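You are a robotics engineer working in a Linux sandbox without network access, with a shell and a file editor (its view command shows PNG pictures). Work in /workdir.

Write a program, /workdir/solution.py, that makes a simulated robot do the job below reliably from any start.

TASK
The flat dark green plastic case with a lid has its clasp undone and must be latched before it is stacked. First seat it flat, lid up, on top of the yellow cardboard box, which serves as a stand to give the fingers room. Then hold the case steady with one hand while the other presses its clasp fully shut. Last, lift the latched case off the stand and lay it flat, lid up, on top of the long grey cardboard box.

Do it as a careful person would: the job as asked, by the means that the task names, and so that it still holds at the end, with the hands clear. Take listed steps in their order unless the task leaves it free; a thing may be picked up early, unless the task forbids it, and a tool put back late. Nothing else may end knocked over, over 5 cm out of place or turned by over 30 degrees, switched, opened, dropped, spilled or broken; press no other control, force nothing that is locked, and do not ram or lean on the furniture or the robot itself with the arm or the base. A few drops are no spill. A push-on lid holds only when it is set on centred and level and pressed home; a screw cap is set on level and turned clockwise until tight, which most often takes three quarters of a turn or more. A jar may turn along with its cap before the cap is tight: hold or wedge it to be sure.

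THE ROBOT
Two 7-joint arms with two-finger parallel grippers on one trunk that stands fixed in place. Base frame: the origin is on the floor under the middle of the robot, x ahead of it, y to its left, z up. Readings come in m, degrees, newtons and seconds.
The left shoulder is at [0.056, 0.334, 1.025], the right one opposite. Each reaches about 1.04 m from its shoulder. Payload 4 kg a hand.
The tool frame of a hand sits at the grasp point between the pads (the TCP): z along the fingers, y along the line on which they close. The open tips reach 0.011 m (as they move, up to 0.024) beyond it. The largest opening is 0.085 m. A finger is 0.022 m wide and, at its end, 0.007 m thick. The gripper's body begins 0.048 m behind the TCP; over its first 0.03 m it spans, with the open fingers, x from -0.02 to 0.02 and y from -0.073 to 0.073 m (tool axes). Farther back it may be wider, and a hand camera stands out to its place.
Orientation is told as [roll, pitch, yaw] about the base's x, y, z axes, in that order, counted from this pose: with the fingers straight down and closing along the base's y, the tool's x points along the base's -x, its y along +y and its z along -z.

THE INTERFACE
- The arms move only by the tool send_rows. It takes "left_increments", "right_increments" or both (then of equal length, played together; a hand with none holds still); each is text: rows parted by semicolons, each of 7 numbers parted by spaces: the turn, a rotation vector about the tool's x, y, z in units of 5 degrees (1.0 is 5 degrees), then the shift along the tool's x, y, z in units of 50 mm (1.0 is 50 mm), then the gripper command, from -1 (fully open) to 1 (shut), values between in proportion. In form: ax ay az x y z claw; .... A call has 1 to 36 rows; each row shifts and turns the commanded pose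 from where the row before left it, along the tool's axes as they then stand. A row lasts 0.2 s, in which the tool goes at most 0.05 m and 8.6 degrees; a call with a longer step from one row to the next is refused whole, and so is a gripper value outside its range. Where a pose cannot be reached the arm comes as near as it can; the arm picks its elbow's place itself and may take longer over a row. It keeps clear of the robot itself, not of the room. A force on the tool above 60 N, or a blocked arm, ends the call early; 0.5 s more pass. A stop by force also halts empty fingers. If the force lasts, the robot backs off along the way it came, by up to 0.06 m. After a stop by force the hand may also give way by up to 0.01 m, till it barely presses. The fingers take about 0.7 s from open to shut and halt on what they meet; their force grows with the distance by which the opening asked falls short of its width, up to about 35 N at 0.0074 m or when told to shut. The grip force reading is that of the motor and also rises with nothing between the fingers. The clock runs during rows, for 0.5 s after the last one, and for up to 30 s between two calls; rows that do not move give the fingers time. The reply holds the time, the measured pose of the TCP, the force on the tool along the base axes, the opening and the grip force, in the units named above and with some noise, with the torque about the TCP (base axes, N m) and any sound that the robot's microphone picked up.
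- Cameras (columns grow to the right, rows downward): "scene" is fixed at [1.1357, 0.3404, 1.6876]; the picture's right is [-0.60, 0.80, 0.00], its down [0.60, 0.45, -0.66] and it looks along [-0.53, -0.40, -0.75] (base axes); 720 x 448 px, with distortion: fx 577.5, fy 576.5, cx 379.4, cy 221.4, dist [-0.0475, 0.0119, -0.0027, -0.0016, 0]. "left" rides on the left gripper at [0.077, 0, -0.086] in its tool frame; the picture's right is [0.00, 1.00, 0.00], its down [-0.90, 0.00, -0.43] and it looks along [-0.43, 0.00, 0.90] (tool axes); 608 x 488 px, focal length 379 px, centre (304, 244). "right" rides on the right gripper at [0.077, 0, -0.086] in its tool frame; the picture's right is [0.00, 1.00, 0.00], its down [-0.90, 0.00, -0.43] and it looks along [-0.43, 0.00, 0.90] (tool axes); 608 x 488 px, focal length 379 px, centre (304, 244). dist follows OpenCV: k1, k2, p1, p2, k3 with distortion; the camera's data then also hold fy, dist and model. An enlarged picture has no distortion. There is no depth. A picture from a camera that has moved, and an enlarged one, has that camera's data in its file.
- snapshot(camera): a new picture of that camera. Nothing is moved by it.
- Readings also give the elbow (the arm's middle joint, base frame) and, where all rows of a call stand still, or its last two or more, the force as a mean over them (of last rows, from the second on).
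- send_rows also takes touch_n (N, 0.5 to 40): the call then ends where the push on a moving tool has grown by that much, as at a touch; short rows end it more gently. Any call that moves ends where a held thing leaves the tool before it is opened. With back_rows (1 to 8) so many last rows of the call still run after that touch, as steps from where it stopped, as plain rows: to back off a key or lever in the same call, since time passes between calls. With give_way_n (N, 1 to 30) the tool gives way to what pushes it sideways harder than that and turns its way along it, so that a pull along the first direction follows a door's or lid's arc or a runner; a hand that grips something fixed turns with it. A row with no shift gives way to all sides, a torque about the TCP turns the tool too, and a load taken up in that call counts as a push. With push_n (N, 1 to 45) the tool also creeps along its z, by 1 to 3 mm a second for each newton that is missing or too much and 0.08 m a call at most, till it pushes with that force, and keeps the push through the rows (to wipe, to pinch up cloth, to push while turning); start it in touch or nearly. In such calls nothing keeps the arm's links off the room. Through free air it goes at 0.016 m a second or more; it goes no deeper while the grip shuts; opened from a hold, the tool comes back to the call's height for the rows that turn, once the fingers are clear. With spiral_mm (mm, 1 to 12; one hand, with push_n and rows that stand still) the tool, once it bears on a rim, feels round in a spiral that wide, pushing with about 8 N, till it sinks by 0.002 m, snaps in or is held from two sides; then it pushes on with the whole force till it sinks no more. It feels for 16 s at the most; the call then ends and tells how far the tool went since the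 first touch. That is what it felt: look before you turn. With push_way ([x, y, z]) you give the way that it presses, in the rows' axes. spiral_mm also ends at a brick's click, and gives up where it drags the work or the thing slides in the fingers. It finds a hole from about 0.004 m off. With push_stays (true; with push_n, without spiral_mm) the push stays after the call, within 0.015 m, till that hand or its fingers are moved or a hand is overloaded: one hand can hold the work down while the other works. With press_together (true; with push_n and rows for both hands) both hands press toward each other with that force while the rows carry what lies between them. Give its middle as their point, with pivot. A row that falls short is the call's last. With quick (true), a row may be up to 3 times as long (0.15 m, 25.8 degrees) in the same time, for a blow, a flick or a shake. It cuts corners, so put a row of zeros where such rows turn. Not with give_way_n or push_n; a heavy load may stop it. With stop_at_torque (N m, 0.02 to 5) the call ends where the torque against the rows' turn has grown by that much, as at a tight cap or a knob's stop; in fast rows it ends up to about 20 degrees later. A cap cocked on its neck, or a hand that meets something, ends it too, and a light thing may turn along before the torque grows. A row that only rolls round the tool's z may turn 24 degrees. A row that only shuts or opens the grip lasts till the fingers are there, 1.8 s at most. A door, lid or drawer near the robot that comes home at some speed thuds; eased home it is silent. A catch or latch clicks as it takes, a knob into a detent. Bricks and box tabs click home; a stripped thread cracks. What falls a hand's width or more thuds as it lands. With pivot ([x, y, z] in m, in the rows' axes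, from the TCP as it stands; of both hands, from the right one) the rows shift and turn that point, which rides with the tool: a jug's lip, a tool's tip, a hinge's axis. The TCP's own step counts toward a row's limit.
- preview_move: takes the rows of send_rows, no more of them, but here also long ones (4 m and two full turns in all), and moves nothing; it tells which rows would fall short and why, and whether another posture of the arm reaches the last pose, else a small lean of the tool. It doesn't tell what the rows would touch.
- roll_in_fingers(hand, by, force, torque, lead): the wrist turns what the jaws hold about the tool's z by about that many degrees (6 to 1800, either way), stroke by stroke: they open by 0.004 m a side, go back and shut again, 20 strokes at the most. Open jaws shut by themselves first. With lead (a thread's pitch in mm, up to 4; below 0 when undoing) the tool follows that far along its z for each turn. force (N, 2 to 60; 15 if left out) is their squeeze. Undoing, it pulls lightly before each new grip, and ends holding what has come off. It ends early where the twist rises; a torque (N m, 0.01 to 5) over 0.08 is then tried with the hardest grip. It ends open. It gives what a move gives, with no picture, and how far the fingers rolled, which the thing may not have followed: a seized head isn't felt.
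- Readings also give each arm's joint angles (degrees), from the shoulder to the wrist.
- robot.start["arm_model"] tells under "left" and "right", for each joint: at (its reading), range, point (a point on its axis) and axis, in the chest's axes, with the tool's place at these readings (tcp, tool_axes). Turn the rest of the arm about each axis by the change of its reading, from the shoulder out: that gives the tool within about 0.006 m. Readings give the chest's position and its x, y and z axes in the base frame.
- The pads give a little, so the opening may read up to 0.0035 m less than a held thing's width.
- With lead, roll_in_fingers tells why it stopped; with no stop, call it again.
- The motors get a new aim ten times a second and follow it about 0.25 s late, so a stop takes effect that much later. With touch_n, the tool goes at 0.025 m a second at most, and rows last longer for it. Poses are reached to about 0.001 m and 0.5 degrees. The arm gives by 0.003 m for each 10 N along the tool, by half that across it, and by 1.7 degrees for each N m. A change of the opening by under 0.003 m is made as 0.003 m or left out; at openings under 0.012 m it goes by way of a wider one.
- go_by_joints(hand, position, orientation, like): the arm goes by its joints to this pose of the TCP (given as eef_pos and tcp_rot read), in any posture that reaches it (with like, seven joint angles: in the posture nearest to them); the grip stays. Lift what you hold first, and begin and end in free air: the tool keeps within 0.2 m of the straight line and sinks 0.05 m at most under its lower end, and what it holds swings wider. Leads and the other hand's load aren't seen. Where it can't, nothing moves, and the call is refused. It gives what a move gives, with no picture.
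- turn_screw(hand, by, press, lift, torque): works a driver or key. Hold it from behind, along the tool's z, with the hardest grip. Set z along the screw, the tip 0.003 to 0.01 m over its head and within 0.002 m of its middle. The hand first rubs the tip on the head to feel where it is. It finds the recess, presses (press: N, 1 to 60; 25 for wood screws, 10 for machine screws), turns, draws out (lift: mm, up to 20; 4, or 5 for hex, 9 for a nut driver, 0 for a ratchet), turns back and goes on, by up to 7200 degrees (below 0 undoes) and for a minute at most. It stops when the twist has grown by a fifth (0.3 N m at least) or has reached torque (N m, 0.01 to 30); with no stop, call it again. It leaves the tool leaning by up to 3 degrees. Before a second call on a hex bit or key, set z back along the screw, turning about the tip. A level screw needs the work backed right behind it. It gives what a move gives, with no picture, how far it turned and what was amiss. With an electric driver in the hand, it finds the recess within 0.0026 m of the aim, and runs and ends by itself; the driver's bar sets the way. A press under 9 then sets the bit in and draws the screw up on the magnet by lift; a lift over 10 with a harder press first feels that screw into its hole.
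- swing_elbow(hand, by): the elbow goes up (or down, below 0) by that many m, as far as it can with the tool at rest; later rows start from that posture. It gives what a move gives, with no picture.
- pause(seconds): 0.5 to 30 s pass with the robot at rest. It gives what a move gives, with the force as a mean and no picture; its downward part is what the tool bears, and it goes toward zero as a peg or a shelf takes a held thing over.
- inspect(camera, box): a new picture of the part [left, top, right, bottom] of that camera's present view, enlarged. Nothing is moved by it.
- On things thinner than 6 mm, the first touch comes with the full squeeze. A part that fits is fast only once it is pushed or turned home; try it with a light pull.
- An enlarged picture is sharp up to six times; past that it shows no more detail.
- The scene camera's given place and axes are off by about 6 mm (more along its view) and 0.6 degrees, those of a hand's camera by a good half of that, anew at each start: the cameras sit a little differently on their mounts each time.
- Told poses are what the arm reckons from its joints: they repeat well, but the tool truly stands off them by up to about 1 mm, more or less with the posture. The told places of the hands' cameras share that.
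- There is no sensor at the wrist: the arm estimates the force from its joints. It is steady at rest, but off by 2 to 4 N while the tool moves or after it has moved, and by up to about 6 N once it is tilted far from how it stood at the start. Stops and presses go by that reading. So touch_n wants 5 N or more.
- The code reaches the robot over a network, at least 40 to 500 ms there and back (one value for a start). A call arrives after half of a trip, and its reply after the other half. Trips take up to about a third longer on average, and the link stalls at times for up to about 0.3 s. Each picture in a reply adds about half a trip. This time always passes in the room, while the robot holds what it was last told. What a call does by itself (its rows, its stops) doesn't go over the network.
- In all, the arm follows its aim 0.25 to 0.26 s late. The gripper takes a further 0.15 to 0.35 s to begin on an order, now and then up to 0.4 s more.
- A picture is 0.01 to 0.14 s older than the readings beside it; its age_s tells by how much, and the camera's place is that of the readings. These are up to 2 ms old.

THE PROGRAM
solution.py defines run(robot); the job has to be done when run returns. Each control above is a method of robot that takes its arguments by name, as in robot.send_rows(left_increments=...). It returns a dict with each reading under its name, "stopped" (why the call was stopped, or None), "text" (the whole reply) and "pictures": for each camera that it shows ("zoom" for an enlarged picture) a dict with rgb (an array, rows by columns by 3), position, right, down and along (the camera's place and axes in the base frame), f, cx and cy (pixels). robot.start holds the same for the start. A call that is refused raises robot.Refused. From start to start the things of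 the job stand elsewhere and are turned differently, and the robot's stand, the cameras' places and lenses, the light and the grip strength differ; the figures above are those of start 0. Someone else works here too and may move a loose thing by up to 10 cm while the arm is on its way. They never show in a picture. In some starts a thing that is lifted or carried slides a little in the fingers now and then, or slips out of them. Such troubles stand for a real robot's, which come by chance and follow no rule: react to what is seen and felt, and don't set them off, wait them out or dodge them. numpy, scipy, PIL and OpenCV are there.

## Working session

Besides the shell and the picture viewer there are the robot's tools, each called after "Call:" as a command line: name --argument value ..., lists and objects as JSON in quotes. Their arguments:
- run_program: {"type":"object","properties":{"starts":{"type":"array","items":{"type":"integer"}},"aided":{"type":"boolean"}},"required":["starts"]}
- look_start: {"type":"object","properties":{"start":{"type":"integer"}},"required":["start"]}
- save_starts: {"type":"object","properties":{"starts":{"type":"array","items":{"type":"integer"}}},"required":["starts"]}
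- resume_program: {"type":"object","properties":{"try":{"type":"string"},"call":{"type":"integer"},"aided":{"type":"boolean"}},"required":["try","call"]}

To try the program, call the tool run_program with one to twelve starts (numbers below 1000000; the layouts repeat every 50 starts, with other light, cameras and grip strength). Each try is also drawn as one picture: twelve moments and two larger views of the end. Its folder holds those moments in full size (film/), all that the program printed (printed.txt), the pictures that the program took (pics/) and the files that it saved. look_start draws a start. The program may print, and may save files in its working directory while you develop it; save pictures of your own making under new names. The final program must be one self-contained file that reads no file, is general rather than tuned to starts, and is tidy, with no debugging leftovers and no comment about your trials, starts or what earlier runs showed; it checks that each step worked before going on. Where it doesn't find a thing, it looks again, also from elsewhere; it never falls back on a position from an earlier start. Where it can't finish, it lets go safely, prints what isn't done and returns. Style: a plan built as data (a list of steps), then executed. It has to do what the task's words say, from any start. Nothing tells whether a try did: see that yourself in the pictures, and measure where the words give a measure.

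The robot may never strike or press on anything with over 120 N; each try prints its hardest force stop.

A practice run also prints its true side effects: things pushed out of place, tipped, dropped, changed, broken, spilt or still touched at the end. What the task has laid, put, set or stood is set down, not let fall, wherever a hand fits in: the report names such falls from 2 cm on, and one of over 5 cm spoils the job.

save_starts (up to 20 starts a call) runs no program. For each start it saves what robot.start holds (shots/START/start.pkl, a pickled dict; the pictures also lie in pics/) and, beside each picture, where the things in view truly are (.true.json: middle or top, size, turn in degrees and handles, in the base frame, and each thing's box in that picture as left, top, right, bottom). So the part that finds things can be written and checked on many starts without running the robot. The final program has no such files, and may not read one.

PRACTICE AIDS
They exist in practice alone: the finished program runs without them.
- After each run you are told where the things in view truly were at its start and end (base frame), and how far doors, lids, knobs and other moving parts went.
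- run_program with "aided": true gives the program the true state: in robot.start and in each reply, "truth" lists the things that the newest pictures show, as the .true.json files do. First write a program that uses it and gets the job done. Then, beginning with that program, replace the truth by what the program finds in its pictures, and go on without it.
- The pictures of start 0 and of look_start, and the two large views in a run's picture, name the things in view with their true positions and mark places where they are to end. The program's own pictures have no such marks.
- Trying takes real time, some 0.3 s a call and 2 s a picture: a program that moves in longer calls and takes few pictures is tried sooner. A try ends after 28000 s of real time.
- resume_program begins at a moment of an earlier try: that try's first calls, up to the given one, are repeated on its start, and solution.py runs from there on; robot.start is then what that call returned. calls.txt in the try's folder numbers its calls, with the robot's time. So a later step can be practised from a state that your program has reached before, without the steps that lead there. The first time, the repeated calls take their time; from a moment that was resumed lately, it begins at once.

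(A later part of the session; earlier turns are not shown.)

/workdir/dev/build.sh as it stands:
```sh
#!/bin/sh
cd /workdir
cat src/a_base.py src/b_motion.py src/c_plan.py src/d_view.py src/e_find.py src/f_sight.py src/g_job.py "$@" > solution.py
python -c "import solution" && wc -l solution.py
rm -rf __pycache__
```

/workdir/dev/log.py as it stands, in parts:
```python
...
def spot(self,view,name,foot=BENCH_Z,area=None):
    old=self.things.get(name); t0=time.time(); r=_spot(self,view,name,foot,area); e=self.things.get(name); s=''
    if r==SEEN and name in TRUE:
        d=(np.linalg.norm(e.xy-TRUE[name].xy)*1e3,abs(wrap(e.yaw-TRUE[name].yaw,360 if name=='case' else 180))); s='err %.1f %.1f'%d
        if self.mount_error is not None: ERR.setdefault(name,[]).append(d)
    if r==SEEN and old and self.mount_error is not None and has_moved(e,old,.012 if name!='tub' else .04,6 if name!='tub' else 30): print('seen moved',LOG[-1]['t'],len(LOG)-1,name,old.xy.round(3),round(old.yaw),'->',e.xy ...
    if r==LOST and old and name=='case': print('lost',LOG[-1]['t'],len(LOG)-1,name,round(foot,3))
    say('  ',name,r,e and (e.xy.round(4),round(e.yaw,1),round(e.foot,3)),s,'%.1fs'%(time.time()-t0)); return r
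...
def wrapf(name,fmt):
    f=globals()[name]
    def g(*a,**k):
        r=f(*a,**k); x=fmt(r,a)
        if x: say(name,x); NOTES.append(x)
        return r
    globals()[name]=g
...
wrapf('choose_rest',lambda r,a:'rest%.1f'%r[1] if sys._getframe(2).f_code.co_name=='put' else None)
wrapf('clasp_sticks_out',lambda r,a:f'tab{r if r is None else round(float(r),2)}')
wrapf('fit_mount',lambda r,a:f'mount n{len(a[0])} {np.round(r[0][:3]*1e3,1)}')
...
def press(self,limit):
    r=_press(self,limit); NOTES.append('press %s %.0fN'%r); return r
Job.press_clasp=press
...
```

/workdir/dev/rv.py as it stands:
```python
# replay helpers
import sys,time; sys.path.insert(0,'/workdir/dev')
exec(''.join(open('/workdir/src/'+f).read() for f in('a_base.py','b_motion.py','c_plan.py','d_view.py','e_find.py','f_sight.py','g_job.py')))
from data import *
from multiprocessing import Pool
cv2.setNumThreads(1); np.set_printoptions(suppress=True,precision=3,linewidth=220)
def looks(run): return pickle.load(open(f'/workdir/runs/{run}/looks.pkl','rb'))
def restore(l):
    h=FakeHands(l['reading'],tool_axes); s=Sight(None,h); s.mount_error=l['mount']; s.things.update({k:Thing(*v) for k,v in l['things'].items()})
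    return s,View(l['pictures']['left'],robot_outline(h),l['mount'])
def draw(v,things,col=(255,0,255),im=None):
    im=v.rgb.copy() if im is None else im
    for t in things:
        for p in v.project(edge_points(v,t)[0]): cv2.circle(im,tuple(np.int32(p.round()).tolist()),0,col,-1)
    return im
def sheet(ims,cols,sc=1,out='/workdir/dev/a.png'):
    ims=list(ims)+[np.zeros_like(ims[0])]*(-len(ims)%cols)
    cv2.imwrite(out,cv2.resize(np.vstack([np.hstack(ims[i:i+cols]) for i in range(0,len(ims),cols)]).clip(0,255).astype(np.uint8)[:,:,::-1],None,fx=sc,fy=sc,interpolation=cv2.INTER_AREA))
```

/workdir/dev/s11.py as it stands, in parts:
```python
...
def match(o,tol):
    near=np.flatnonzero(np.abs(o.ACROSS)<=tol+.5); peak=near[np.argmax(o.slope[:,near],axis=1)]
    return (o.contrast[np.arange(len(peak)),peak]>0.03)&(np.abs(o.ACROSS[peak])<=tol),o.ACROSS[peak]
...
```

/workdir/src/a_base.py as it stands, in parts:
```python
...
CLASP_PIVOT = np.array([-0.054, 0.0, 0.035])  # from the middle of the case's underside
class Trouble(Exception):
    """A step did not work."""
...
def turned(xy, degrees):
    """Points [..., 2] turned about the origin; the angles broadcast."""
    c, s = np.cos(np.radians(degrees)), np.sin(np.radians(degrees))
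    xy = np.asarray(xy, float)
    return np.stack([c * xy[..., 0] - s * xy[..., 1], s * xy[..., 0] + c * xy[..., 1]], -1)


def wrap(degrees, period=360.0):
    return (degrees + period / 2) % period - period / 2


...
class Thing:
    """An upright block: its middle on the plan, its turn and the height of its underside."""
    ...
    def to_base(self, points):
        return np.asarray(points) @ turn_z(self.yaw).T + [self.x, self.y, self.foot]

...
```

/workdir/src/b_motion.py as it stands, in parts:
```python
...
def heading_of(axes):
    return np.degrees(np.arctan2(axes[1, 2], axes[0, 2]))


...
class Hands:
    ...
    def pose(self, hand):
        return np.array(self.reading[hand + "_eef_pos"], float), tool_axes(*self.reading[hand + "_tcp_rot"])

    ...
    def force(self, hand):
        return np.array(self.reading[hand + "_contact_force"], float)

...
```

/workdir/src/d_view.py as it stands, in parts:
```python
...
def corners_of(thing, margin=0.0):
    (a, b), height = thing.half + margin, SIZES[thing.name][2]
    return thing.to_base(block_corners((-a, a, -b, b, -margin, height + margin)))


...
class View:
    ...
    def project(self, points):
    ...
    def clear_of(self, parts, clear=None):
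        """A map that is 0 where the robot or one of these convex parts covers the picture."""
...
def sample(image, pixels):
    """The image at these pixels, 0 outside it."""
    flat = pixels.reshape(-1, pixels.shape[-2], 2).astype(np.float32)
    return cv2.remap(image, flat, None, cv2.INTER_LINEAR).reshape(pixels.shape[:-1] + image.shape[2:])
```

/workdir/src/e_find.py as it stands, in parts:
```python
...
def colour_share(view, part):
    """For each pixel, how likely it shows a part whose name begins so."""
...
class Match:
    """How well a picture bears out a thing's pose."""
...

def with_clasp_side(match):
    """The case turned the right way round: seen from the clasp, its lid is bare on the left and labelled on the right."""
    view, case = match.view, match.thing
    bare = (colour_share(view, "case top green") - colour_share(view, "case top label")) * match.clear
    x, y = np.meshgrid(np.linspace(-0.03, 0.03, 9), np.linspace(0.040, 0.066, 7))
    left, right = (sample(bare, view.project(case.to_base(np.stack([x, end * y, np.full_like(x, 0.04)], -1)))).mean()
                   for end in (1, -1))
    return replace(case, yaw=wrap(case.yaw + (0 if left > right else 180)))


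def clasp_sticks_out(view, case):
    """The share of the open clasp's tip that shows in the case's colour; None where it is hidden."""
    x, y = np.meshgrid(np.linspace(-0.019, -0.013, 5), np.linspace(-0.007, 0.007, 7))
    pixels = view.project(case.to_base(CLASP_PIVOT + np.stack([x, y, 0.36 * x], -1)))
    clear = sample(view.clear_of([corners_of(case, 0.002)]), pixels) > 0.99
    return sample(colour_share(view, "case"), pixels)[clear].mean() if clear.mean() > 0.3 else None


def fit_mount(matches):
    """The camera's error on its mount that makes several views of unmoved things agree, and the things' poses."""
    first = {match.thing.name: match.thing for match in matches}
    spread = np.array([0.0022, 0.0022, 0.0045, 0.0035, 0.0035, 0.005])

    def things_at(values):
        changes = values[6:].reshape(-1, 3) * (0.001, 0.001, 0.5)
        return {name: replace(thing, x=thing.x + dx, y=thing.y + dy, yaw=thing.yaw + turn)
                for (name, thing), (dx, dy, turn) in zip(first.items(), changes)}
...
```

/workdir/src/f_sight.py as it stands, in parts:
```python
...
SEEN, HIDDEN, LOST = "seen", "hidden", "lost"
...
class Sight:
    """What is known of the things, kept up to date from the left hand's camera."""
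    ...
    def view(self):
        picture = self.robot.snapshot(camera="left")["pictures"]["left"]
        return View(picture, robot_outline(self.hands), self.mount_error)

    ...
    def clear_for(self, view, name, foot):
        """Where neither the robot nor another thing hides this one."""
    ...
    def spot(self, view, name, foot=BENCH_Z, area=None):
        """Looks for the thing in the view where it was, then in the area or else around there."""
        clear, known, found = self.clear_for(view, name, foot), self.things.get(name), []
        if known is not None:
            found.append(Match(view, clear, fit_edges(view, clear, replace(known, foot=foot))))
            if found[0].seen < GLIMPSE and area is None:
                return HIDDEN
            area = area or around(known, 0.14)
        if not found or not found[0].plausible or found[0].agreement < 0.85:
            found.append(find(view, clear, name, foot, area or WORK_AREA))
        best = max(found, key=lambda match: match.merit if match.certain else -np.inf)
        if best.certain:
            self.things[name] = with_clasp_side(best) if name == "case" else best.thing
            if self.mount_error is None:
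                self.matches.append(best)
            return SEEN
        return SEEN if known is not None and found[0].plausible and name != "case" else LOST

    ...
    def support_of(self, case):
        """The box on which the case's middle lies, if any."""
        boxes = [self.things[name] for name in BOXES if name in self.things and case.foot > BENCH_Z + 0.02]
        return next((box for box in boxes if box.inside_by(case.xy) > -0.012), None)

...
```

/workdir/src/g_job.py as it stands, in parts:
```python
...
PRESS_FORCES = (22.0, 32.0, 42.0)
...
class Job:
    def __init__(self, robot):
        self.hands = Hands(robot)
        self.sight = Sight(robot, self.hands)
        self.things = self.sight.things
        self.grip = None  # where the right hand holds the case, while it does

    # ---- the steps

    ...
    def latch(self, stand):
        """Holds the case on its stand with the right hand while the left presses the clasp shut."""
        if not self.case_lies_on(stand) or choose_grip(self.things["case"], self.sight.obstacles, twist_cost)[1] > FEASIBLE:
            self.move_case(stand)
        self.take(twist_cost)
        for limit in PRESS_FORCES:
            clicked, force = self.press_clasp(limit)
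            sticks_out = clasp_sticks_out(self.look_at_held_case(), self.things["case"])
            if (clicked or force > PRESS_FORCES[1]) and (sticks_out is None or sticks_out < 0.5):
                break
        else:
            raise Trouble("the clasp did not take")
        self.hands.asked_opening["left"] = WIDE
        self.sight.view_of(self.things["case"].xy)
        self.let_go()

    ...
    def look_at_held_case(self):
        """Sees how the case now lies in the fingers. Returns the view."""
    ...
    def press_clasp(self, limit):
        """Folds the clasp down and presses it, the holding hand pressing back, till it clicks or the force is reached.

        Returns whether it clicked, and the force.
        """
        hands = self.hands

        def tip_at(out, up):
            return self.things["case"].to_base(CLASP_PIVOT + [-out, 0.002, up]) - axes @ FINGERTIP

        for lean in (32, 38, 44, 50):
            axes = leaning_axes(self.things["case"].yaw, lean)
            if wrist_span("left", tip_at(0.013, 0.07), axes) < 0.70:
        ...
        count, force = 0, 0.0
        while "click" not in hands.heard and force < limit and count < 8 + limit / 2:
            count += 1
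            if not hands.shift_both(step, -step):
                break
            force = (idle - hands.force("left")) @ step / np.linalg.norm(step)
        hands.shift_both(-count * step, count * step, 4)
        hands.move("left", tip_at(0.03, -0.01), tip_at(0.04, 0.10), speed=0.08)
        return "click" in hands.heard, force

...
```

Call:
run_program --starts '[112,103,104,105,106,107,108,109]'

```text
start 112: the program ran to its end; ended at 216 s after 97 calls; force stops 0; side effects: none; picture: runs/021_start112/film.png
truly, at the start (base frame, m): green parts case middle [0.669, 0.215, 0.93], turned -90.0 degrees; chipboard screw box middle [0.59, -0.08, 0.89], turned -73.0 degrees; green case clasp middle [0.605, 0.215, 0.949], turned to 70.0 degrees (shut 0.0, open 80.0); wire wool box middle [0.639, -0.415, 0.891], turned -89.0 degrees; green case lid middle [0.67, 0.215, 0.95], turned to -0.0 degrees (shut 0.0, open 170.0); coach bolt box middle [0.63, 0.235, 0.887], turned -90.0 degrees
truly, at the end (base frame, m): green parts case middle [0.638, -0.414, 0.937], turned 135.0 degrees; chipboard screw box middle [0.59, -0.08, 0.89], turned -72.0 degrees; green case clasp middle [0.676, -0.375, 0.947], turned to -0.0 degrees (shut 0.0, open 80.0); wire wool box middle [0.639, -0.415, 0.891], turned -89.0 degrees; green case lid middle [0.637, -0.415, 0.957], turned to -0.0 degrees (shut 0.0, open 170.0); cross screwdriver middle [0.825, -0.33, 0.875], turned 98.0 degrees; hammer middle [0.848, -0.04, 0.876], turned -93.0 degrees; spent battery tub middle [0.71, -0.69, 0.895], turned -90.0 degrees; sanding block middle [0.865, -0.525, 0.875], turned -114.0 degrees
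truly, parts that move: green case clasp turns from 0 (shut) to 80 (open) degrees: 70 at the start, -0 to 70 on the way, -0 at the end; green case lid turns from 0 (shut) to 170 (open) degrees: -0 at the start, -0 to -0 on the way, -0 at the end; bracket bolt turns from 0 (shut) to 200 (open) degrees: 0 at the start, 0 to 0 on the way, 0 at the end; started nail slides from 0 (shut) to 24 (open) mm: 0 at the start, 0 to 0 on the way, 0 at the end; left workbench drawer slides from 0 (shut) to 544 (open) mm: 0 at the start, 0 to 0 on the way, 0 at the end; ultrasonic bath power button slides from 0 (shut) to 2 (open) mm: -0 at the start, -0 to -0 on the way, -0 at the end; ultrasonic bath timer knob turns from 0 (shut) to 270 (open) degrees: 0 at the start, 0 to 0 on the way, 0 at the end; started screw turns from 0 (shut) to 1656 (open) degrees: 0 at the start, 0 to 0 on the way, 0 at the end
Done: the latched case lies on the grey box.
mount n13 [-1.4  4.3 -2.6]; g[-32 -72  15] c0.9; rest0.6; g[ 36 -63  90] c0.0; g[ 36 -63  90] c0.0; press True 17N; tab0.0; g[ 36 -66  90] c0.3; rest0.3
31 views cpu 21 {}

start 103: the program ran to its end; ended at 171 s after 90 calls; force stops 0; side effects: none; picture: runs/021_start103/film.png
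truly, at the start (base frame, m): green parts case middle [0.719, 0.215, 0.93], turned -90.0 degrees; chipboard screw box middle [0.709, -0.112, 0.89], turned 151.0 degrees; green case clasp middle [0.655, 0.215, 0.949], turned to 70.0 degrees (shut 0.0, open 80.0); wire wool box middle [0.699, -0.393, 0.891], turned 18.0 degrees; green case lid middle [0.72, 0.215, 0.95], turned to -0.0 degrees (shut 0.0, open 170.0); coach bolt box middle [0.68, 0.235, 0.887], turned -90.0 degrees
truly, at the end (base frame, m): green parts case middle [0.7, -0.401, 0.937], turned -120.0 degrees; chipboard screw box middle [0.709, -0.112, 0.89], turned 151.0 degrees; green case clasp middle [0.653, -0.373, 0.947], turned to -0.0 degrees (shut 0.0, open 80.0); wire wool box middle [0.699, -0.393, 0.891], turned 18.0 degrees; green case lid middle [0.702, -0.401, 0.957], turned to -0.0 degrees (shut 0.0, open 170.0); spent battery tub middle [0.76, -0.69, 0.895], turned -90.0 degrees; sanding block middle [0.915, -0.525, 0.875], turned -114.0 degrees; cross screwdriver middle [0.875, -0.33, 0.875], turned 98.0 degrees; paint brush middle [0.94, -0.7, 0.868], turned 13.0 degrees; hammer middle [0.898, -0.04, 0.876], turned -93.0 degrees; oak board middle [1.065, -0.52, 0.869], turned -90.0 degrees
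truly, parts that move: green case clasp turns from 0 (shut) to 80 (open) degrees: 70 at the start, -0 to 70 on the way, -0 at the end; green case lid turns from 0 (shut) to 170 (open) degrees: -0 at the start, -0 to -0 on the way, -0 at the end; bracket bolt turns from 0 (shut) to 200 (open) degrees: 0 at the start, 0 to 0 on the way, 0 at the end; started nail slides from 0 (shut) to 24 (open) mm: 0 at the start, 0 to 0 on the way, 0 at the end; left workbench drawer slides from 0 (shut) to 544 (open) mm: 0 at the start, 0 to 0 on the way, 0 at the end; ultrasonic bath power button slides from 0 (shut) to 2 (open) mm: -0 at the start, -0 to -0 on the way, -0 at the end; ultrasonic bath timer knob turns from 0 (shut) to 270 (open) degrees: 0 at the start, 0 to 0 on the way, 0 at the end; started screw turns from 0 (shut) to 1656 (open) degrees: 0 at the start, 0 to 0 on the way, 0 at the end
Done: the latched case lies on the grey box.
mount n15 [-1.  -0.6 -0.7]; g[-32 -72  22] c0.9; rest0.1; g[ 36 -66  90] c0.1; g[ 36 -66  90] c0.1; press True 7N; tab0.0; g[ 32 -66  90] c0.2; rest0.1
31 views cpu 22 {}

start 104: the program ran to its end; ended at 165 s after 95 calls; force stops 0; side effects: none; picture: runs/021_start104/film.png
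truly, at the start (base frame, m): green parts case middle [0.719, 0.215, 0.93], turned -90.0 degrees; chipboard screw box middle [0.648, -0.138, 0.89], turned -155.0 degrees; green case clasp middle [0.655, 0.215, 0.949], turned to 70.0 degrees (shut 0.0, open 80.0); wire wool box middle [0.712, -0.373, 0.891], turned -132.0 degrees; green case lid middle [0.72, 0.215, 0.95], turned to -0.0 degrees (shut 0.0, open 170.0); coach bolt box middle [0.68, 0.235, 0.887], turned -90.0 degrees
truly, at the end (base frame, m): green parts case middle [0.706, -0.371, 0.937], turned 133.0 degrees; chipboard screw box middle [0.648, -0.138, 0.89], turned -155.0 degrees; green case clasp middle [0.746, -0.334, 0.947], turned to -0.0 degrees (shut 0.0, open 80.0); wire wool box middle [0.712, -0.373, 0.891], turned -132.0 degrees; green case lid middle [0.705, -0.372, 0.957], turned to -0.0 degrees (shut 0.0, open 170.0); cross screwdriver middle [0.875, -0.33, 0.875], turned 98.0 degrees; hammer middle [0.898, -0.04, 0.876], turned -93.0 degrees
truly, parts that move: green case clasp turns from 0 (shut) to 80 (open) degrees: 70 at the start, -0 to 70 on the way, -0 at the end; green case lid turns from 0 (shut) to 170 (open) degrees: -0 at the start, -0 to -0 on the way, -0 at the end; bracket bolt turns from 0 (shut) to 200 (open) degrees: 0 at the start, 0 to 0 on the way, 0 at the end; started nail slides from 0 (shut) to 24 (open) mm: 0 at the start, 0 to 0 on the way, 0 at the end; left workbench drawer slides from 0 (shut) to 544 (open) mm: 0 at the start, 0 to 0 on the way, 0 at the end; ultrasonic bath power button slides from 0 (shut) to 2 (open) mm: -0 at the start, -0 to -0 on the way, -0 at the end; ultrasonic bath timer knob turns from 0 (shut) to 270 (open) degrees: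 0 at the start, 0 to 0 on the way, 0 at the end; started screw turns from 0 (shut) to 1656 (open) degrees: 0 at the start, 0 to 0 on the way, 0 at the end
Done: the latched case lies on the grey box.
mount n16 [-0.1 -1.9  3.6]; g[-32 -72   8] c1.1; rest0.5; g[ 36 -63  82] c0.0; g[ 36 -63  82] c0.0; press True 11N; tab0.05; g[ 36 -66  98] c0.5; rest0.1
31 views cpu 21 {}

start 105: the program ran to its end; ended at 176 s after 92 calls; force stops 0; side effects: none; picture: runs/021_start105/film.png
truly, at the start (base frame, m): green parts case middle [0.719, 0.265, 0.93], turned -90.0 degrees; chipboard screw box middle [0.709, -0.058, 0.89], turned 4.0 degrees; green case clasp middle [0.655, 0.265, 0.949], turned to 70.0 degrees (shut 0.0, open 80.0); wire wool box middle [0.7, -0.212, 0.891], turned 0.0 degrees; green case lid middle [0.72, 0.265, 0.95], turned to -0.0 degrees (shut 0.0, open 170.0); coach bolt box middle [0.68, 0.285, 0.887], turned -90.0 degrees
truly, at the end (base frame, m): green parts case middle [0.699, -0.22, 0.937], turned -85.0 degrees; chipboard screw box middle [0.709, -0.058, 0.89], turned 4.0 degrees; green case clasp middle [0.645, -0.225, 0.947], turned to -0.0 degrees (shut 0.0, open 80.0); wire wool box middle [0.7, -0.212, 0.891], turned 0.0 degrees; green case lid middle [0.701, -0.22, 0.957], turned to -0.0 degrees (shut 0.0, open 170.0); cross screwdriver middle [0.875, -0.28, 0.875], turned 98.0 degrees; spent battery tub middle [0.76, -0.64, 0.895], turned -90.0 degrees; sanding block middle [0.915, -0.475, 0.875], turned -114.0 degrees; hammer middle [0.898, 0.01, 0.876], turned -93.0 degrees; steel parts dish middle [1.0, -0.25, 0.881], turned -90.0 degrees
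truly, parts that move: green case clasp turns from 0 (shut) to 80 (open) degrees: 70 at the start, -0 to 70 on the way, -0 at the end; green case lid turns from 0 (shut) to 170 (open) degrees: -0 at the start, -0 to -0 on the way, -0 at the end; bracket bolt turns from 0 (shut) to 200 (open) degrees: 0 at the start, 0 to 0 on the way, 0 at the end; started nail slides from 0 (shut) to 24 (open) mm: 0 at the start, 0 to 0 on the way, 0 at the end; left workbench drawer slides from 0 (shut) to 544 (open) mm: 0 at the start, 0 to 0 on the way, 0 at the end; started screw turns from 0 (shut) to 1656 (open) degrees: 0 at the start, 0 to 0 on the way, 0 at the end; ultrasonic bath power button slides from 0 (shut) to 2 (open) mm: -0 at the start, -0 to -0 on the way, -0 at the end; right workbench drawer slides from 0 (shut) to 544 (open) mm: 0 at the start, 0 to 0 on the way, 0 at the end
Done: the latched case lies on the grey box.
mount n13 [-0.3  1.8 -4. ]; g[-32 -72  15] c0.9; rest1.5; g[-32 -63  15] c0.9; g[-32 -63  15] c0.9; press True 9N; tab0.0; g[-36 -66  45] c0.2; rest0.0
31 views cpu 22 {}

start 106: the program ran to its end; ended at 168 s after 93 calls; force stops 0; side effects: none; picture: runs/021_start106/film.png
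truly, at the start (base frame, m): green parts case middle [0.719, 0.265, 0.93], turned -90.0 degrees; chipboard screw box middle [0.681, -0.03, 0.89], turned -112.0 degrees; green case clasp middle [0.655, 0.265, 0.949], turned to 70.0 degrees (shut 0.0, open 80.0); wire wool box middle [0.668, -0.349, 0.891], turned -56.0 degrees; green case lid middle [0.72, 0.265, 0.95], turned to -0.0 degrees (shut 0.0, open 170.0); coach bolt box middle [0.68, 0.285, 0.887], turned -90.0 degrees; big nut middle [0.65, 0.58, 0.864], turned -50.0 degrees
truly, at the end (base frame, m): green parts case middle [0.66, -0.352, 0.937], turned -150.0 degrees; chipboard screw box middle [0.681, -0.03, 0.89], turned -112.0 degrees; green case clasp middle [0.633, -0.304, 0.947], turned to -0.0 degrees (shut 0.0, open 80.0); wire wool box middle [0.668, -0.349, 0.891], turned -56.0 degrees; green case lid middle [0.661, -0.353, 0.957], turned to -0.0 degrees (shut 0.0, open 170.0); spent battery tub middle [0.76, -0.64, 0.895], turned -90.0 degrees; cross screwdriver middle [0.875, -0.28, 0.875], turned 98.0 degrees; sanding block middle [0.915, -0.475, 0.875], turned -114.0 degrees
truly, parts that move: green case clasp turns from 0 (shut) to 80 (open) degrees: 70 at the start, -0 to 70 on the way, -0 at the end; green case lid turns from 0 (shut) to 170 (open) degrees: -0 at the start, -0 to -0 on the way, -0 at the end; bracket bolt turns from 0 (shut) to 200 (open) degrees: 0 at the start, 0 to 0 on the way, 0 at the end; started nail slides from 0 (shut) to 24 (open) mm: 0 at the start, 0 to 0 on the way, 0 at the end; left workbench drawer slides from 0 (shut) to 544 (open) mm: 0 at the start, 0 to 0 on the way, 0 at the end; started screw turns from 0 (shut) to 1656 (open) degrees: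 0 at the start, 0 to 0 on the way, 0 at the end; ultrasonic bath power button slides from 0 (shut) to 2 (open) mm: -0 at the start, -0 to -0 on the way, -0 at the end; right workbench drawer slides from 0 (shut) to 544 (open) mm: 0 at the start, 0 to 0 on the way, 0 at the end
Done: the latched case lies on the grey box.
mount n13 [-0.3  4.1  0.7]; g[-32 -72  22] c0.9; rest0.6; g[ 28 -66  90] c0.1; g[ 28 -63  90] c0.0; press True 11N; tab0.0; g[ 24 -66  90] c0.1; rest0.0
31 views cpu 22 {}

start 107: the program ran to its end; ended at 170 s after 95 calls; force stops 0; side effects: none; picture: runs/021_start107/film.png
truly, at the start (base frame, m): green parts case middle [0.769, 0.215, 0.93], turned -90.0 degrees; chipboard screw box middle [0.719, 0.029, 0.89], turned 151.0 degrees; green case clasp middle [0.705, 0.215, 0.949], turned to 70.0 degrees (shut 0.0, open 80.0); wire wool box middle [0.704, -0.254, 0.891], turned 136.0 degrees; coach bolt box middle [0.73, 0.235, 0.887], turned -90.0 degrees; green case lid middle [0.77, 0.215, 0.95], turned to -0.0 degrees (shut 0.0, open 170.0)
truly, at the end (base frame, m): green parts case middle [0.698, -0.259, 0.937], turned -138.0 degrees; chipboard screw box middle [0.719, 0.029, 0.89], turned 151.0 degrees; green case clasp middle [0.661, -0.219, 0.947], turned to -0.0 degrees (shut 0.0, open 80.0); wire wool box middle [0.704, -0.254, 0.891], turned 136.0 degrees; green case lid middle [0.699, -0.26, 0.957], turned to -0.0 degrees (shut 0.0, open 170.0); cross screwdriver middle [0.925, -0.33, 0.875], turned 98.0 degrees; spent battery tub middle [0.81, -0.69, 0.895], turned -90.0 degrees
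truly, parts that move: green case clasp turns from 0 (shut) to 80 (open) degrees: 70 at the start, -0 to 70 on the way, -0 at the end; green case lid turns from 0 (shut) to 170 (open) degrees: -0 at the start, -0 to -0 on the way, -0 at the end; bracket bolt turns from 0 (shut) to 200 (open) degrees: 0 at the start, 0 to 0 on the way, 0 at the end; started nail slides from 0 (shut) to 24 (open) mm: 0 at the start, 0 to 0 on the way, 0 at the end; left workbench drawer slides from 0 (shut) to 544 (open) mm: 0 at the start, 0 to 0 on the way, 0 at the end; ultrasonic bath power button slides from 0 (shut) to 2 (open) mm: -0 at the start, -0 to -0 on the way, -0 at the end; ultrasonic bath timer knob turns from 0 (shut) to 270 (open) degrees: 0 at the start, 0 to 0 on the way, 0 at the end; started screw turns from 0 (shut) to 1656 (open) degrees: 0 at the start, 0 to 0 on the way, 0 at the end
Done: the latched case lies on the grey box.
mount n14 [4.3 1.4 2.2]; g[-32 -72   0] c1.9; rest0.2; g[ 24 -66  75] c0.1; g[ 24 -66  75] c0.1; press True 12N; tab0.0; g[-12 -69  90] c0.2; rest0.0; rest0.0
32 views cpu 18 {}

start 108: the program ran to its end; ended at 165 s after 93 calls; force stops 0; side effects: none; picture: runs/021_start108/film.png
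truly, at the start (base frame, m): green parts case middle [0.669, 0.215, 0.93], turned -90.0 degrees; chipboard screw box middle [0.665, -0.077, 0.89], turned 149.0 degrees; green case clasp middle [0.605, 0.215, 0.949], turned to 70.0 degrees (shut 0.0, open 80.0); wire wool box middle [0.664, -0.271, 0.891], turned -96.0 degrees; green case lid middle [0.67, 0.215, 0.95], turned to -0.0 degrees (shut 0.0, open 170.0); coach bolt box middle [0.63, 0.235, 0.887], turned -90.0 degrees; big nut middle [0.6, 0.53, 0.864], turned -50.0 degrees; long bolt middle [0.642, 0.581, 0.865], turned 20.0 degrees; wire brush middle [0.806, 0.32, 0.88], turned -88.0 degrees; big nut middle [0.71, 0.535, 0.864], turned -90.0 degrees; big nut middle [0.692, 0.555, 0.864], turned -70.0 degrees
truly, at the end (base frame, m): green parts case middle [0.654, -0.259, 0.937], turned 140.0 degrees; chipboard screw box middle [0.665, -0.077, 0.89], turned 149.0 degrees; green case clasp middle [0.69, -0.217, 0.947], turned to -0.0 degrees (shut 0.0, open 80.0); wire wool box middle [0.664, -0.271, 0.891], turned -96.0 degrees; green case lid middle [0.654, -0.26, 0.957], turned to -0.0 degrees (shut 0.0, open 170.0); hammer middle [0.848, -0.04, 0.876], turned -93.0 degrees; cross screwdriver middle [0.825, -0.33, 0.875], turned 98.0 degrees
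truly, parts that move: green case clasp turns from 0 (shut) to 80 (open) degrees: 70 at the start, -0 to 70 on the way, -0 at the end; green case lid turns from 0 (shut) to 170 (open) degrees: -0 at the start, -0 to -0 on the way, -0 at the end; bracket bolt turns from 0 (shut) to 200 (open) degrees: 0 at the start, 0 to 0 on the way, 0 at the end; started nail slides from 0 (shut) to 24 (open) mm: 0 at the start, 0 to 0 on the way, 0 at the end; left workbench drawer slides from 0 (shut) to 544 (open) mm: 0 at the start, 0 to 0 on the way, 0 at the end; started screw turns from 0 (shut) to 1656 (open) degrees: 0 at the start, 0 to 0 on the way, 0 at the end; right workbench drawer slides from 0 (shut) to 544 (open) mm: 0 at the start, 0 to 0 on the way, 0 at the end; parts scale tare button slides from 0 (shut) to 2 (open) mm: -0 at the start, -0 to -0 on the way, -0 at the end
Done: the latched case lies on the grey box.
mount n12 [3.9 0.2 0.6]; g[-32 -72  22] c0.9; rest0.4; g[ 32 -66 105] c0.1; g[ 32 -66 105] c0.1; press True 5N; tab0.0; g[ 20 -66 105] c0.0; rest0.4
31 views cpu 24 {}

start 109: the program ran to its end; ended at 163 s after 92 calls; force stops 0; side effects: none; picture: runs/021_start109/film.png
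truly, at the start (base frame, m): green parts case middle [0.719, 0.215, 0.93], turned -90.0 degrees; chipboard screw box middle [0.693, -0.059, 0.89], turned 101.0 degrees; green case clasp middle [0.655, 0.215, 0.949], turned to 70.0 degrees (shut 0.0, open 80.0); wire wool box middle [0.71, -0.322, 0.891], turned -99.0 degrees; green case lid middle [0.72, 0.215, 0.95], turned to -0.0 degrees (shut 0.0, open 170.0); coach bolt box middle [0.68, 0.235, 0.887], turned -90.0 degrees
truly, at the end (base frame, m): green parts case middle [0.705, -0.32, 0.937], turned -145.0 degrees; chipboard screw box middle [0.693, -0.059, 0.89], turned 101.0 degrees; green case clasp middle [0.674, -0.275, 0.947], turned to -0.0 degrees (shut 0.0, open 80.0); wire wool box middle [0.71, -0.322, 0.891], turned -99.0 degrees; green case lid middle [0.706, -0.321, 0.957], turned to -0.0 degrees (shut 0.0, open 170.0); cross screwdriver middle [0.875, -0.33, 0.875], turned 98.0 degrees; spent battery tub middle [0.76, -0.69, 0.895], turned -90.0 degrees; sanding block middle [0.915, -0.525, 0.875], turned -114.0 degrees; hammer middle [0.898, -0.04, 0.876], turned -93.0 degrees
truly, parts that move: green case clasp turns from 0 (shut) to 80 (open) degrees: 70 at the start, -0 to 70 on the way, -0 at the end; green case lid turns from 0 (shut) to 170 (open) degrees: -0 at the start, -0 to -0 on the way, -0 at the end; bracket bolt turns from 0 (shut) to 200 (open) degrees: 0 at the start, 0 to 0 on the way, 0 at the end; started nail slides from 0 (shut) to 24 (open) mm: 0 at the start, 0 to 0 on the way, 0 at the end; left workbench drawer slides from 0 (shut) to 544 (open) mm: 0 at the start, 0 to 0 on the way, 0 at the end; started screw turns from 0 (shut) to 1656 (open) degrees: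 0 at the start, 0 to 0 on the way, 0 at the end; ultrasonic bath power button slides from 0 (shut) to 2 (open) mm: -0 at the start, -0 to -0 on the way, -0 at the end; right workbench drawer slides from 0 (shut) to 544 (open) mm: 0 at the start, 0 to 0 on the way, 0 at the end
Done: the latched case lies on the grey box.
mount n14 [ 2.4 -0.6 10.6]; g[-32 -72  15] c0.9; rest0.5; g[ 32 -66  75] c0.1; g[ 32 -66  75] c0.1; press True 11N; tab0.0; g[-36 -66  90] c0.3; rest0.0
31 views cpu 21 {}
```

```bash
cd /workdir && cat > dev/r4.py <<'E'
exec(open('dev/rv.py').read())
import glob
for f in sorted(sum([glob.glob(f'runs/{a}*/looks.pkl') for a in sys.argv[1:]],[])):
    run=f.split('/')[1]; L=looks(run); out=[]; last=None
    for i,l in enumerate(L[:-1]):
        r=l['reading']
        if r['right_grip_width']>0.05: last=None; continue
        if 'case' not in L[i+1]['things']: continue
        s,v=restore(l); p,a=s.hands.pose('right')
        if s.spot(v,'case',s.things['case'].foot)!=SEEN: continue
        c=s.things['case']; g=np.array([*turned(p[:2]-c.xy,-c.yaw)*1e3,wrap(heading_of(a)-c.yaw)])
        if last is not None:
            d=g-last
            if np.linalg.norm(d[:2])>3 or abs(d[2])>2.5 or abs(r['right_grip_width']-.04)>.0008: out.append(f"v{i} z{p[2]:.3f} {d.round(1)} w{r['right_grip_width']}")
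        last=g
    if out: print(run,*out,sep=' | ')
E
python dev/r4.py 017 018 019 021
```

```text
017_start57 | v11 z1.004 [ 1.9 -2.8  1. ] w0.0399
018_start116 | v9 z1.005 [ 0.6  8.8 -2.6] w0.0413 | v11 z1.006 [-2.  -9.4  1.4] w0.04 | v29 z1.004 [-0.5 -0.7  2.8] w0.04
018_start124 | v28 z1.004 [-3.3  2.5 -1.5] w0.0405
019_start100 | v26 z1.005 [ 1.1 -1.   0.2] w0.0408 | v28 z1.004 [0.2 8.  0.6] w0.0413 | v29 z1.004 [-1.1 -0.6 -1.4] w0.0413 | v30 z0.943 [ 0.8 -6.5  2.2] w0.0401
019_start102 | v11 z1.005 [-0.9 -3.6  0. ] w0.0399 | v28 z1.004 [ 4.3 -1.4  0.2] w0.0403
019_start112 | v28 z1.006 [2.5 1.7 0.4] w0.0399 | v40 z1.006 [ 0.1 -4.8  0.1] w0.0409
019_start118 | v28 z1.005 [1.7 4.3 0. ] w0.0405
019_start129 | v11 z1.005 [-1.3  1.6  3.6] w0.04 | v29 z1.005 [-0.7  5.9  1. ] w0.04 | v30 z0.943 [-0.6 -4.6  0.4] w0.04
021_start105 | v27 z1.005 [  71.9  102.6 -180.6] w0.0401 | v28 z1.003 [ -72.5 -101.7  180. ] w0.0401
021_start107 | v28 z1.004 [-3.7 -0.5  1.8] w0.04
021_start108 | v28 z1.005 [3.9 1.2 0.4] w0.04
021_start112 | v28 z1.004 [2.7 1.5 0.6] w0.0399 | v29 z0.942 [-2.6 -1.6 -1.2] w0.0399
```

```bash
cd /workdir && cat > dev/r5.py <<'E'
exec(open('dev/rv.py').read())
import glob
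def ev(view,clear,case):
    bare = (colour_share(view, "case top green") - colour_share(view, "case top label")) * clear
    x, y = np.meshgrid(np.linspace(-0.03, 0.03, 9), np.linspace(0.040, 0.066, 7))
    return [float(sample(bare, view.project(case.to_base(np.stack([x, end * y, np.full_like(x, 0.04)], -1)))).mean()) for end in (1, -1)]
def one(f):
    run=f.split('/')[1]; L=looks(run); out=[]; tabs=[]
    for i,l in enumerate(L[:-1]):
        nx=L[i+1]['things']
        if 'case' not in nx: continue
        s,v=restore(l); c=Thing(*nx['case']); clear=s.clear_for(v,'case',c.foot); m=Match(v,clear,c)
        if m.certain:
            a,b=ev(v,clear,c); out.append(round(a-b,1))
            if 14<i<23: t=clasp_sticks_out(v,c); tabs.append(None if t is None else round(float(t),1))
    return run,min(out),np.median(out),tabs
with Pool(2) as p:
    for r in p.imap(one,sorted(sum([glob.glob(f'runs/{a}*/looks.pkl') for a in sys.argv[1:]],[]))): print(*r)
E
python dev/r5.py 019 021
```

```text
019_start100 1.1 1.6 [0.7, 0.7, 0.6, 0.8, 0.7, 0.0, 0.0, 0.0]
019_start101 1.1 1.4 [0.4, 0.5, 0.6, 0.5, 0.8, 0.0, 0.0, 0.0]
019_start102 1.1 1.7 [0.4, 0.4, 0.4, 0.5, 0.8, 0.0, 0.0, 0.0]
019_start112 1.0 1.5 [0.5, 0.6, 0.7, 0.5, 0.7, 0.0, 0.0, 0.0]
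019_start118 1.1 1.6 [0.6, 0.5, 0.7, 0.5, 0.7, 0.0, 0.0, 0.0]
019_start122 1.1 1.5 [0.3, 0.4, 0.5, 0.3, 0.8, 0.0, 0.0, 0.0]
019_start123 1.3 1.6 [0.7, 0.7, 0.7, 0.7, 0.7, 0.0, 0.0, 0.0]
019_start125 1.1 1.6 [0.5, 0.5, 0.6, 0.6, 0.8, 0.0, 0.0, 0.0]
019_start126 1.1 1.6 [0.6, 0.6, 0.5, 0.6, 0.8, 0.0, 0.0, 0.0]
019_start127 1.1 1.6 [0.5, 0.5, 0.7, 0.5, 0.9, 0.0, 0.0, 0.0]
019_start128 1.1 1.6 [0.7, 0.6, 0.5, 0.7, 0.8, 0.0, 0.0, 0.0]
019_start129 1.1 1.6 [0.3, 0.3, 0.4, 0.3, 0.5, 0.8, 0.0, 0.0]
021_start103 1.1 1.6 [0.6, 0.6, 0.6, 0.6, 0.9, 0.0, 0.0, 0.0]
021_start104 1.1 1.6 [0.9, 0.8, 0.7, 0.8, 0.8, 0.0, 0.0, 0.0]
021_start105 1.4 1.6 [0.4, 0.4, 0.4, 0.4, 0.7, 0.0, 0.0, 0.0]
021_start106 1.0 1.5 [0.4, 0.4, 0.4, 0.6, 0.9, 0.0, 0.0, 0.0]
021_start107 1.0 1.5 [0.6, 0.6, 0.6, 0.7, 0.6, 0.0, 0.0, 0.0]
021_start108 1.0 1.6 [0.4, 0.5, 0.4, 0.5, 1.0, 0.0, 0.0, 0.0]
021_start109 1.1 1.6 [0.6, 0.6, 0.8, 0.7, 0.6, 0.0, 0.0, 0.0]
021_start112 1.1 1.6 [0.6, 0.6, 0.7, 0.6, 0.6, 0.0, 0.0, 0.0]
```

```bash
cd /workdir && python - <<'E'
s=open('src/e_find.py').read()
old=s[s.index('def with_clasp_side'):s.index('def clasp_sticks_out')]
new='''def with_clasp_side(match, known):
    """The case turned the right way round: seen from the clasp, its lid is bare on the left and labelled on the right."""
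    view, case = match.view, match.thing
    bare = (colour_share(view, "case top green") - colour_share(view, "case top label")) * match.clear
    x, y = np.meshgrid(np.linspace(-0.03, 0.03, 9), np.linspace(0.040, 0.066, 7))
    left, right = (sample(bare, view.project(case.to_base(np.stack([x, end * y, np.full_like(x, 0.04)], -1)))).mean()
                   for end in (1, -1))
    as_before = 0.0 if known is None else 0.7 * np.cos(np.radians(case.yaw - known.yaw))
    return replace(case, yaw=wrap(case.yaw + (0 if left - right + as_before > 0 else 180)))


'''
s=s.replace(old,new)
old=s[s.index('def clasp_sticks_out'):s.index('def fit_mount')]
new='''def clasp_sticks_out(view, case):
    """True if the place of the open clasp's tip is in view and has the case's colour."""
    x, y = np.meshgrid(np.linspace(-0.019, -0.013, 5), np.linspace(-0.007, 0.007, 7))
    pixels = view.project(case.to_base(CLASP_PIVOT + np.stack([x, y, 0.36 * x], -1)))
    clear = sample(view.clear_of([corners_of(case, 0.002)]), pixels) > 0.99
    return clear.mean() > 0.3 and sample(colour_share(view, "case"), pixels)[clear].mean() > 0.35


'''
s=s.replace(old,new)
open('src/e_find.py','w').write(s)
s=open('src/f_sight.py').read()
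s=s.replace('with_clasp_side(best)','with_clasp_side(best, known)')
open('src/f_sight.py','w').write(s)
s=open('src/g_job.py').read()
old=s[s.index('        for limit in PRESS_FORCES:'):s.index('        else:\n            raise Trouble("the clasp did not take")')]
new='''        for limit in PRESS_FORCES:
            self.pressed_home |= self.press_clasp(limit)
            if not clasp_sticks_out(self.look_at_held_case(), self.things["case"]) and self.pressed_home:
                break
'''
s=s.replace(old,new)
s=s.replace('''        self.grip = None  # where the right hand holds the case, while it does
''','''        self.grip = None  # where the right hand holds the case, while it does
        self.pressed_home = False
''')
s=s.replace('''        Returns whether it clicked, and the force.
''','''        True if it clicked, or bore more force than any catch takes.
''')
s=s.replace('return "click" in hands.heard, force','return "click" in hands.heard or force >= PRESS_FORCES[-1]')
open('src/g_job.py','w').write(s)
s=open('dev/log.py').read()
s=s.replace("""wrapf('clasp_sticks_out',lambda r,a:f'tab{r if r is None else round(float(r),2)}')""","""wrapf('clasp_sticks_out',lambda r,a:f'tab {r}')""")
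s=s.replace("NOTES.append('press %s %.0fN'%r)","NOTES.append('press %s'%r)")
open('dev/log.py','w').write(s)
E
cat > dev/fault_move.py <<'E'

# ---- dev: false beliefs that stand for moved things
RNG=[None]; DONE=set()
def shifted(t,d,a): return replace(t,x=t.x+d[0],y=t.y+d[1],yaw=t.yaw+a)
def rnd(x):
    while True:
        d=turned([RNG[0].uniform(.04,.10),0],RNG[0].uniform(0,360))
        if 0.6<x+d[0]<0.84: return d,RNG[0].uniform(-25,25)
_search=Sight.search
def search(self,name):
    v=_search(self,name)
    return v
_boxes=Sight.spot_boxes
def boxes(self,view):
    r=_boxes(self,view); f=sys._getframe(1)
    if f.f_code.co_name=='put' and 'box' not in f.f_locals:
        name=f.f_locals['name']; k=(name,len([x for x in DONE if x[0]==name])); 
        if k[1]<2: DONE.add(k)
        if k[1]==1:
            d,a=rnd(self.things[name].x); self.things[name]=shifted(self.things[name],d,a); print('FAULT',name,d.round(3),round(a))
    return r
Sight.spot_boxes=boxes
_look=Job.look_at_lying_case
def look(self):
    r=_look(self); f=sys._getframe(1)
    if f.f_code.co_name=='take' and 'before' not in f.f_locals and RNG[0].random()<.5:
        c=self.things['case']; b=self.sight.support_of(c); d,_=rnd(c.x)
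        self.things['case']=shifted(c,d,0); self.things[b.name]=shifted(b,d,0); print('FAULT case+',b.name,d.round(3))
    return r
Job.look_at_lying_case=look
_run2=run
def run(robot):
    RNG[0]=np.random.default_rng(int(abs(robot.start['left_eef_pos'][0]*1e4+robot.start['right_eef_pos'][1]*1e5))); _run2(robot)
E
dev/build.sh dev/log.py dev/fault_move.py
```

```text
1220 solution.py
```

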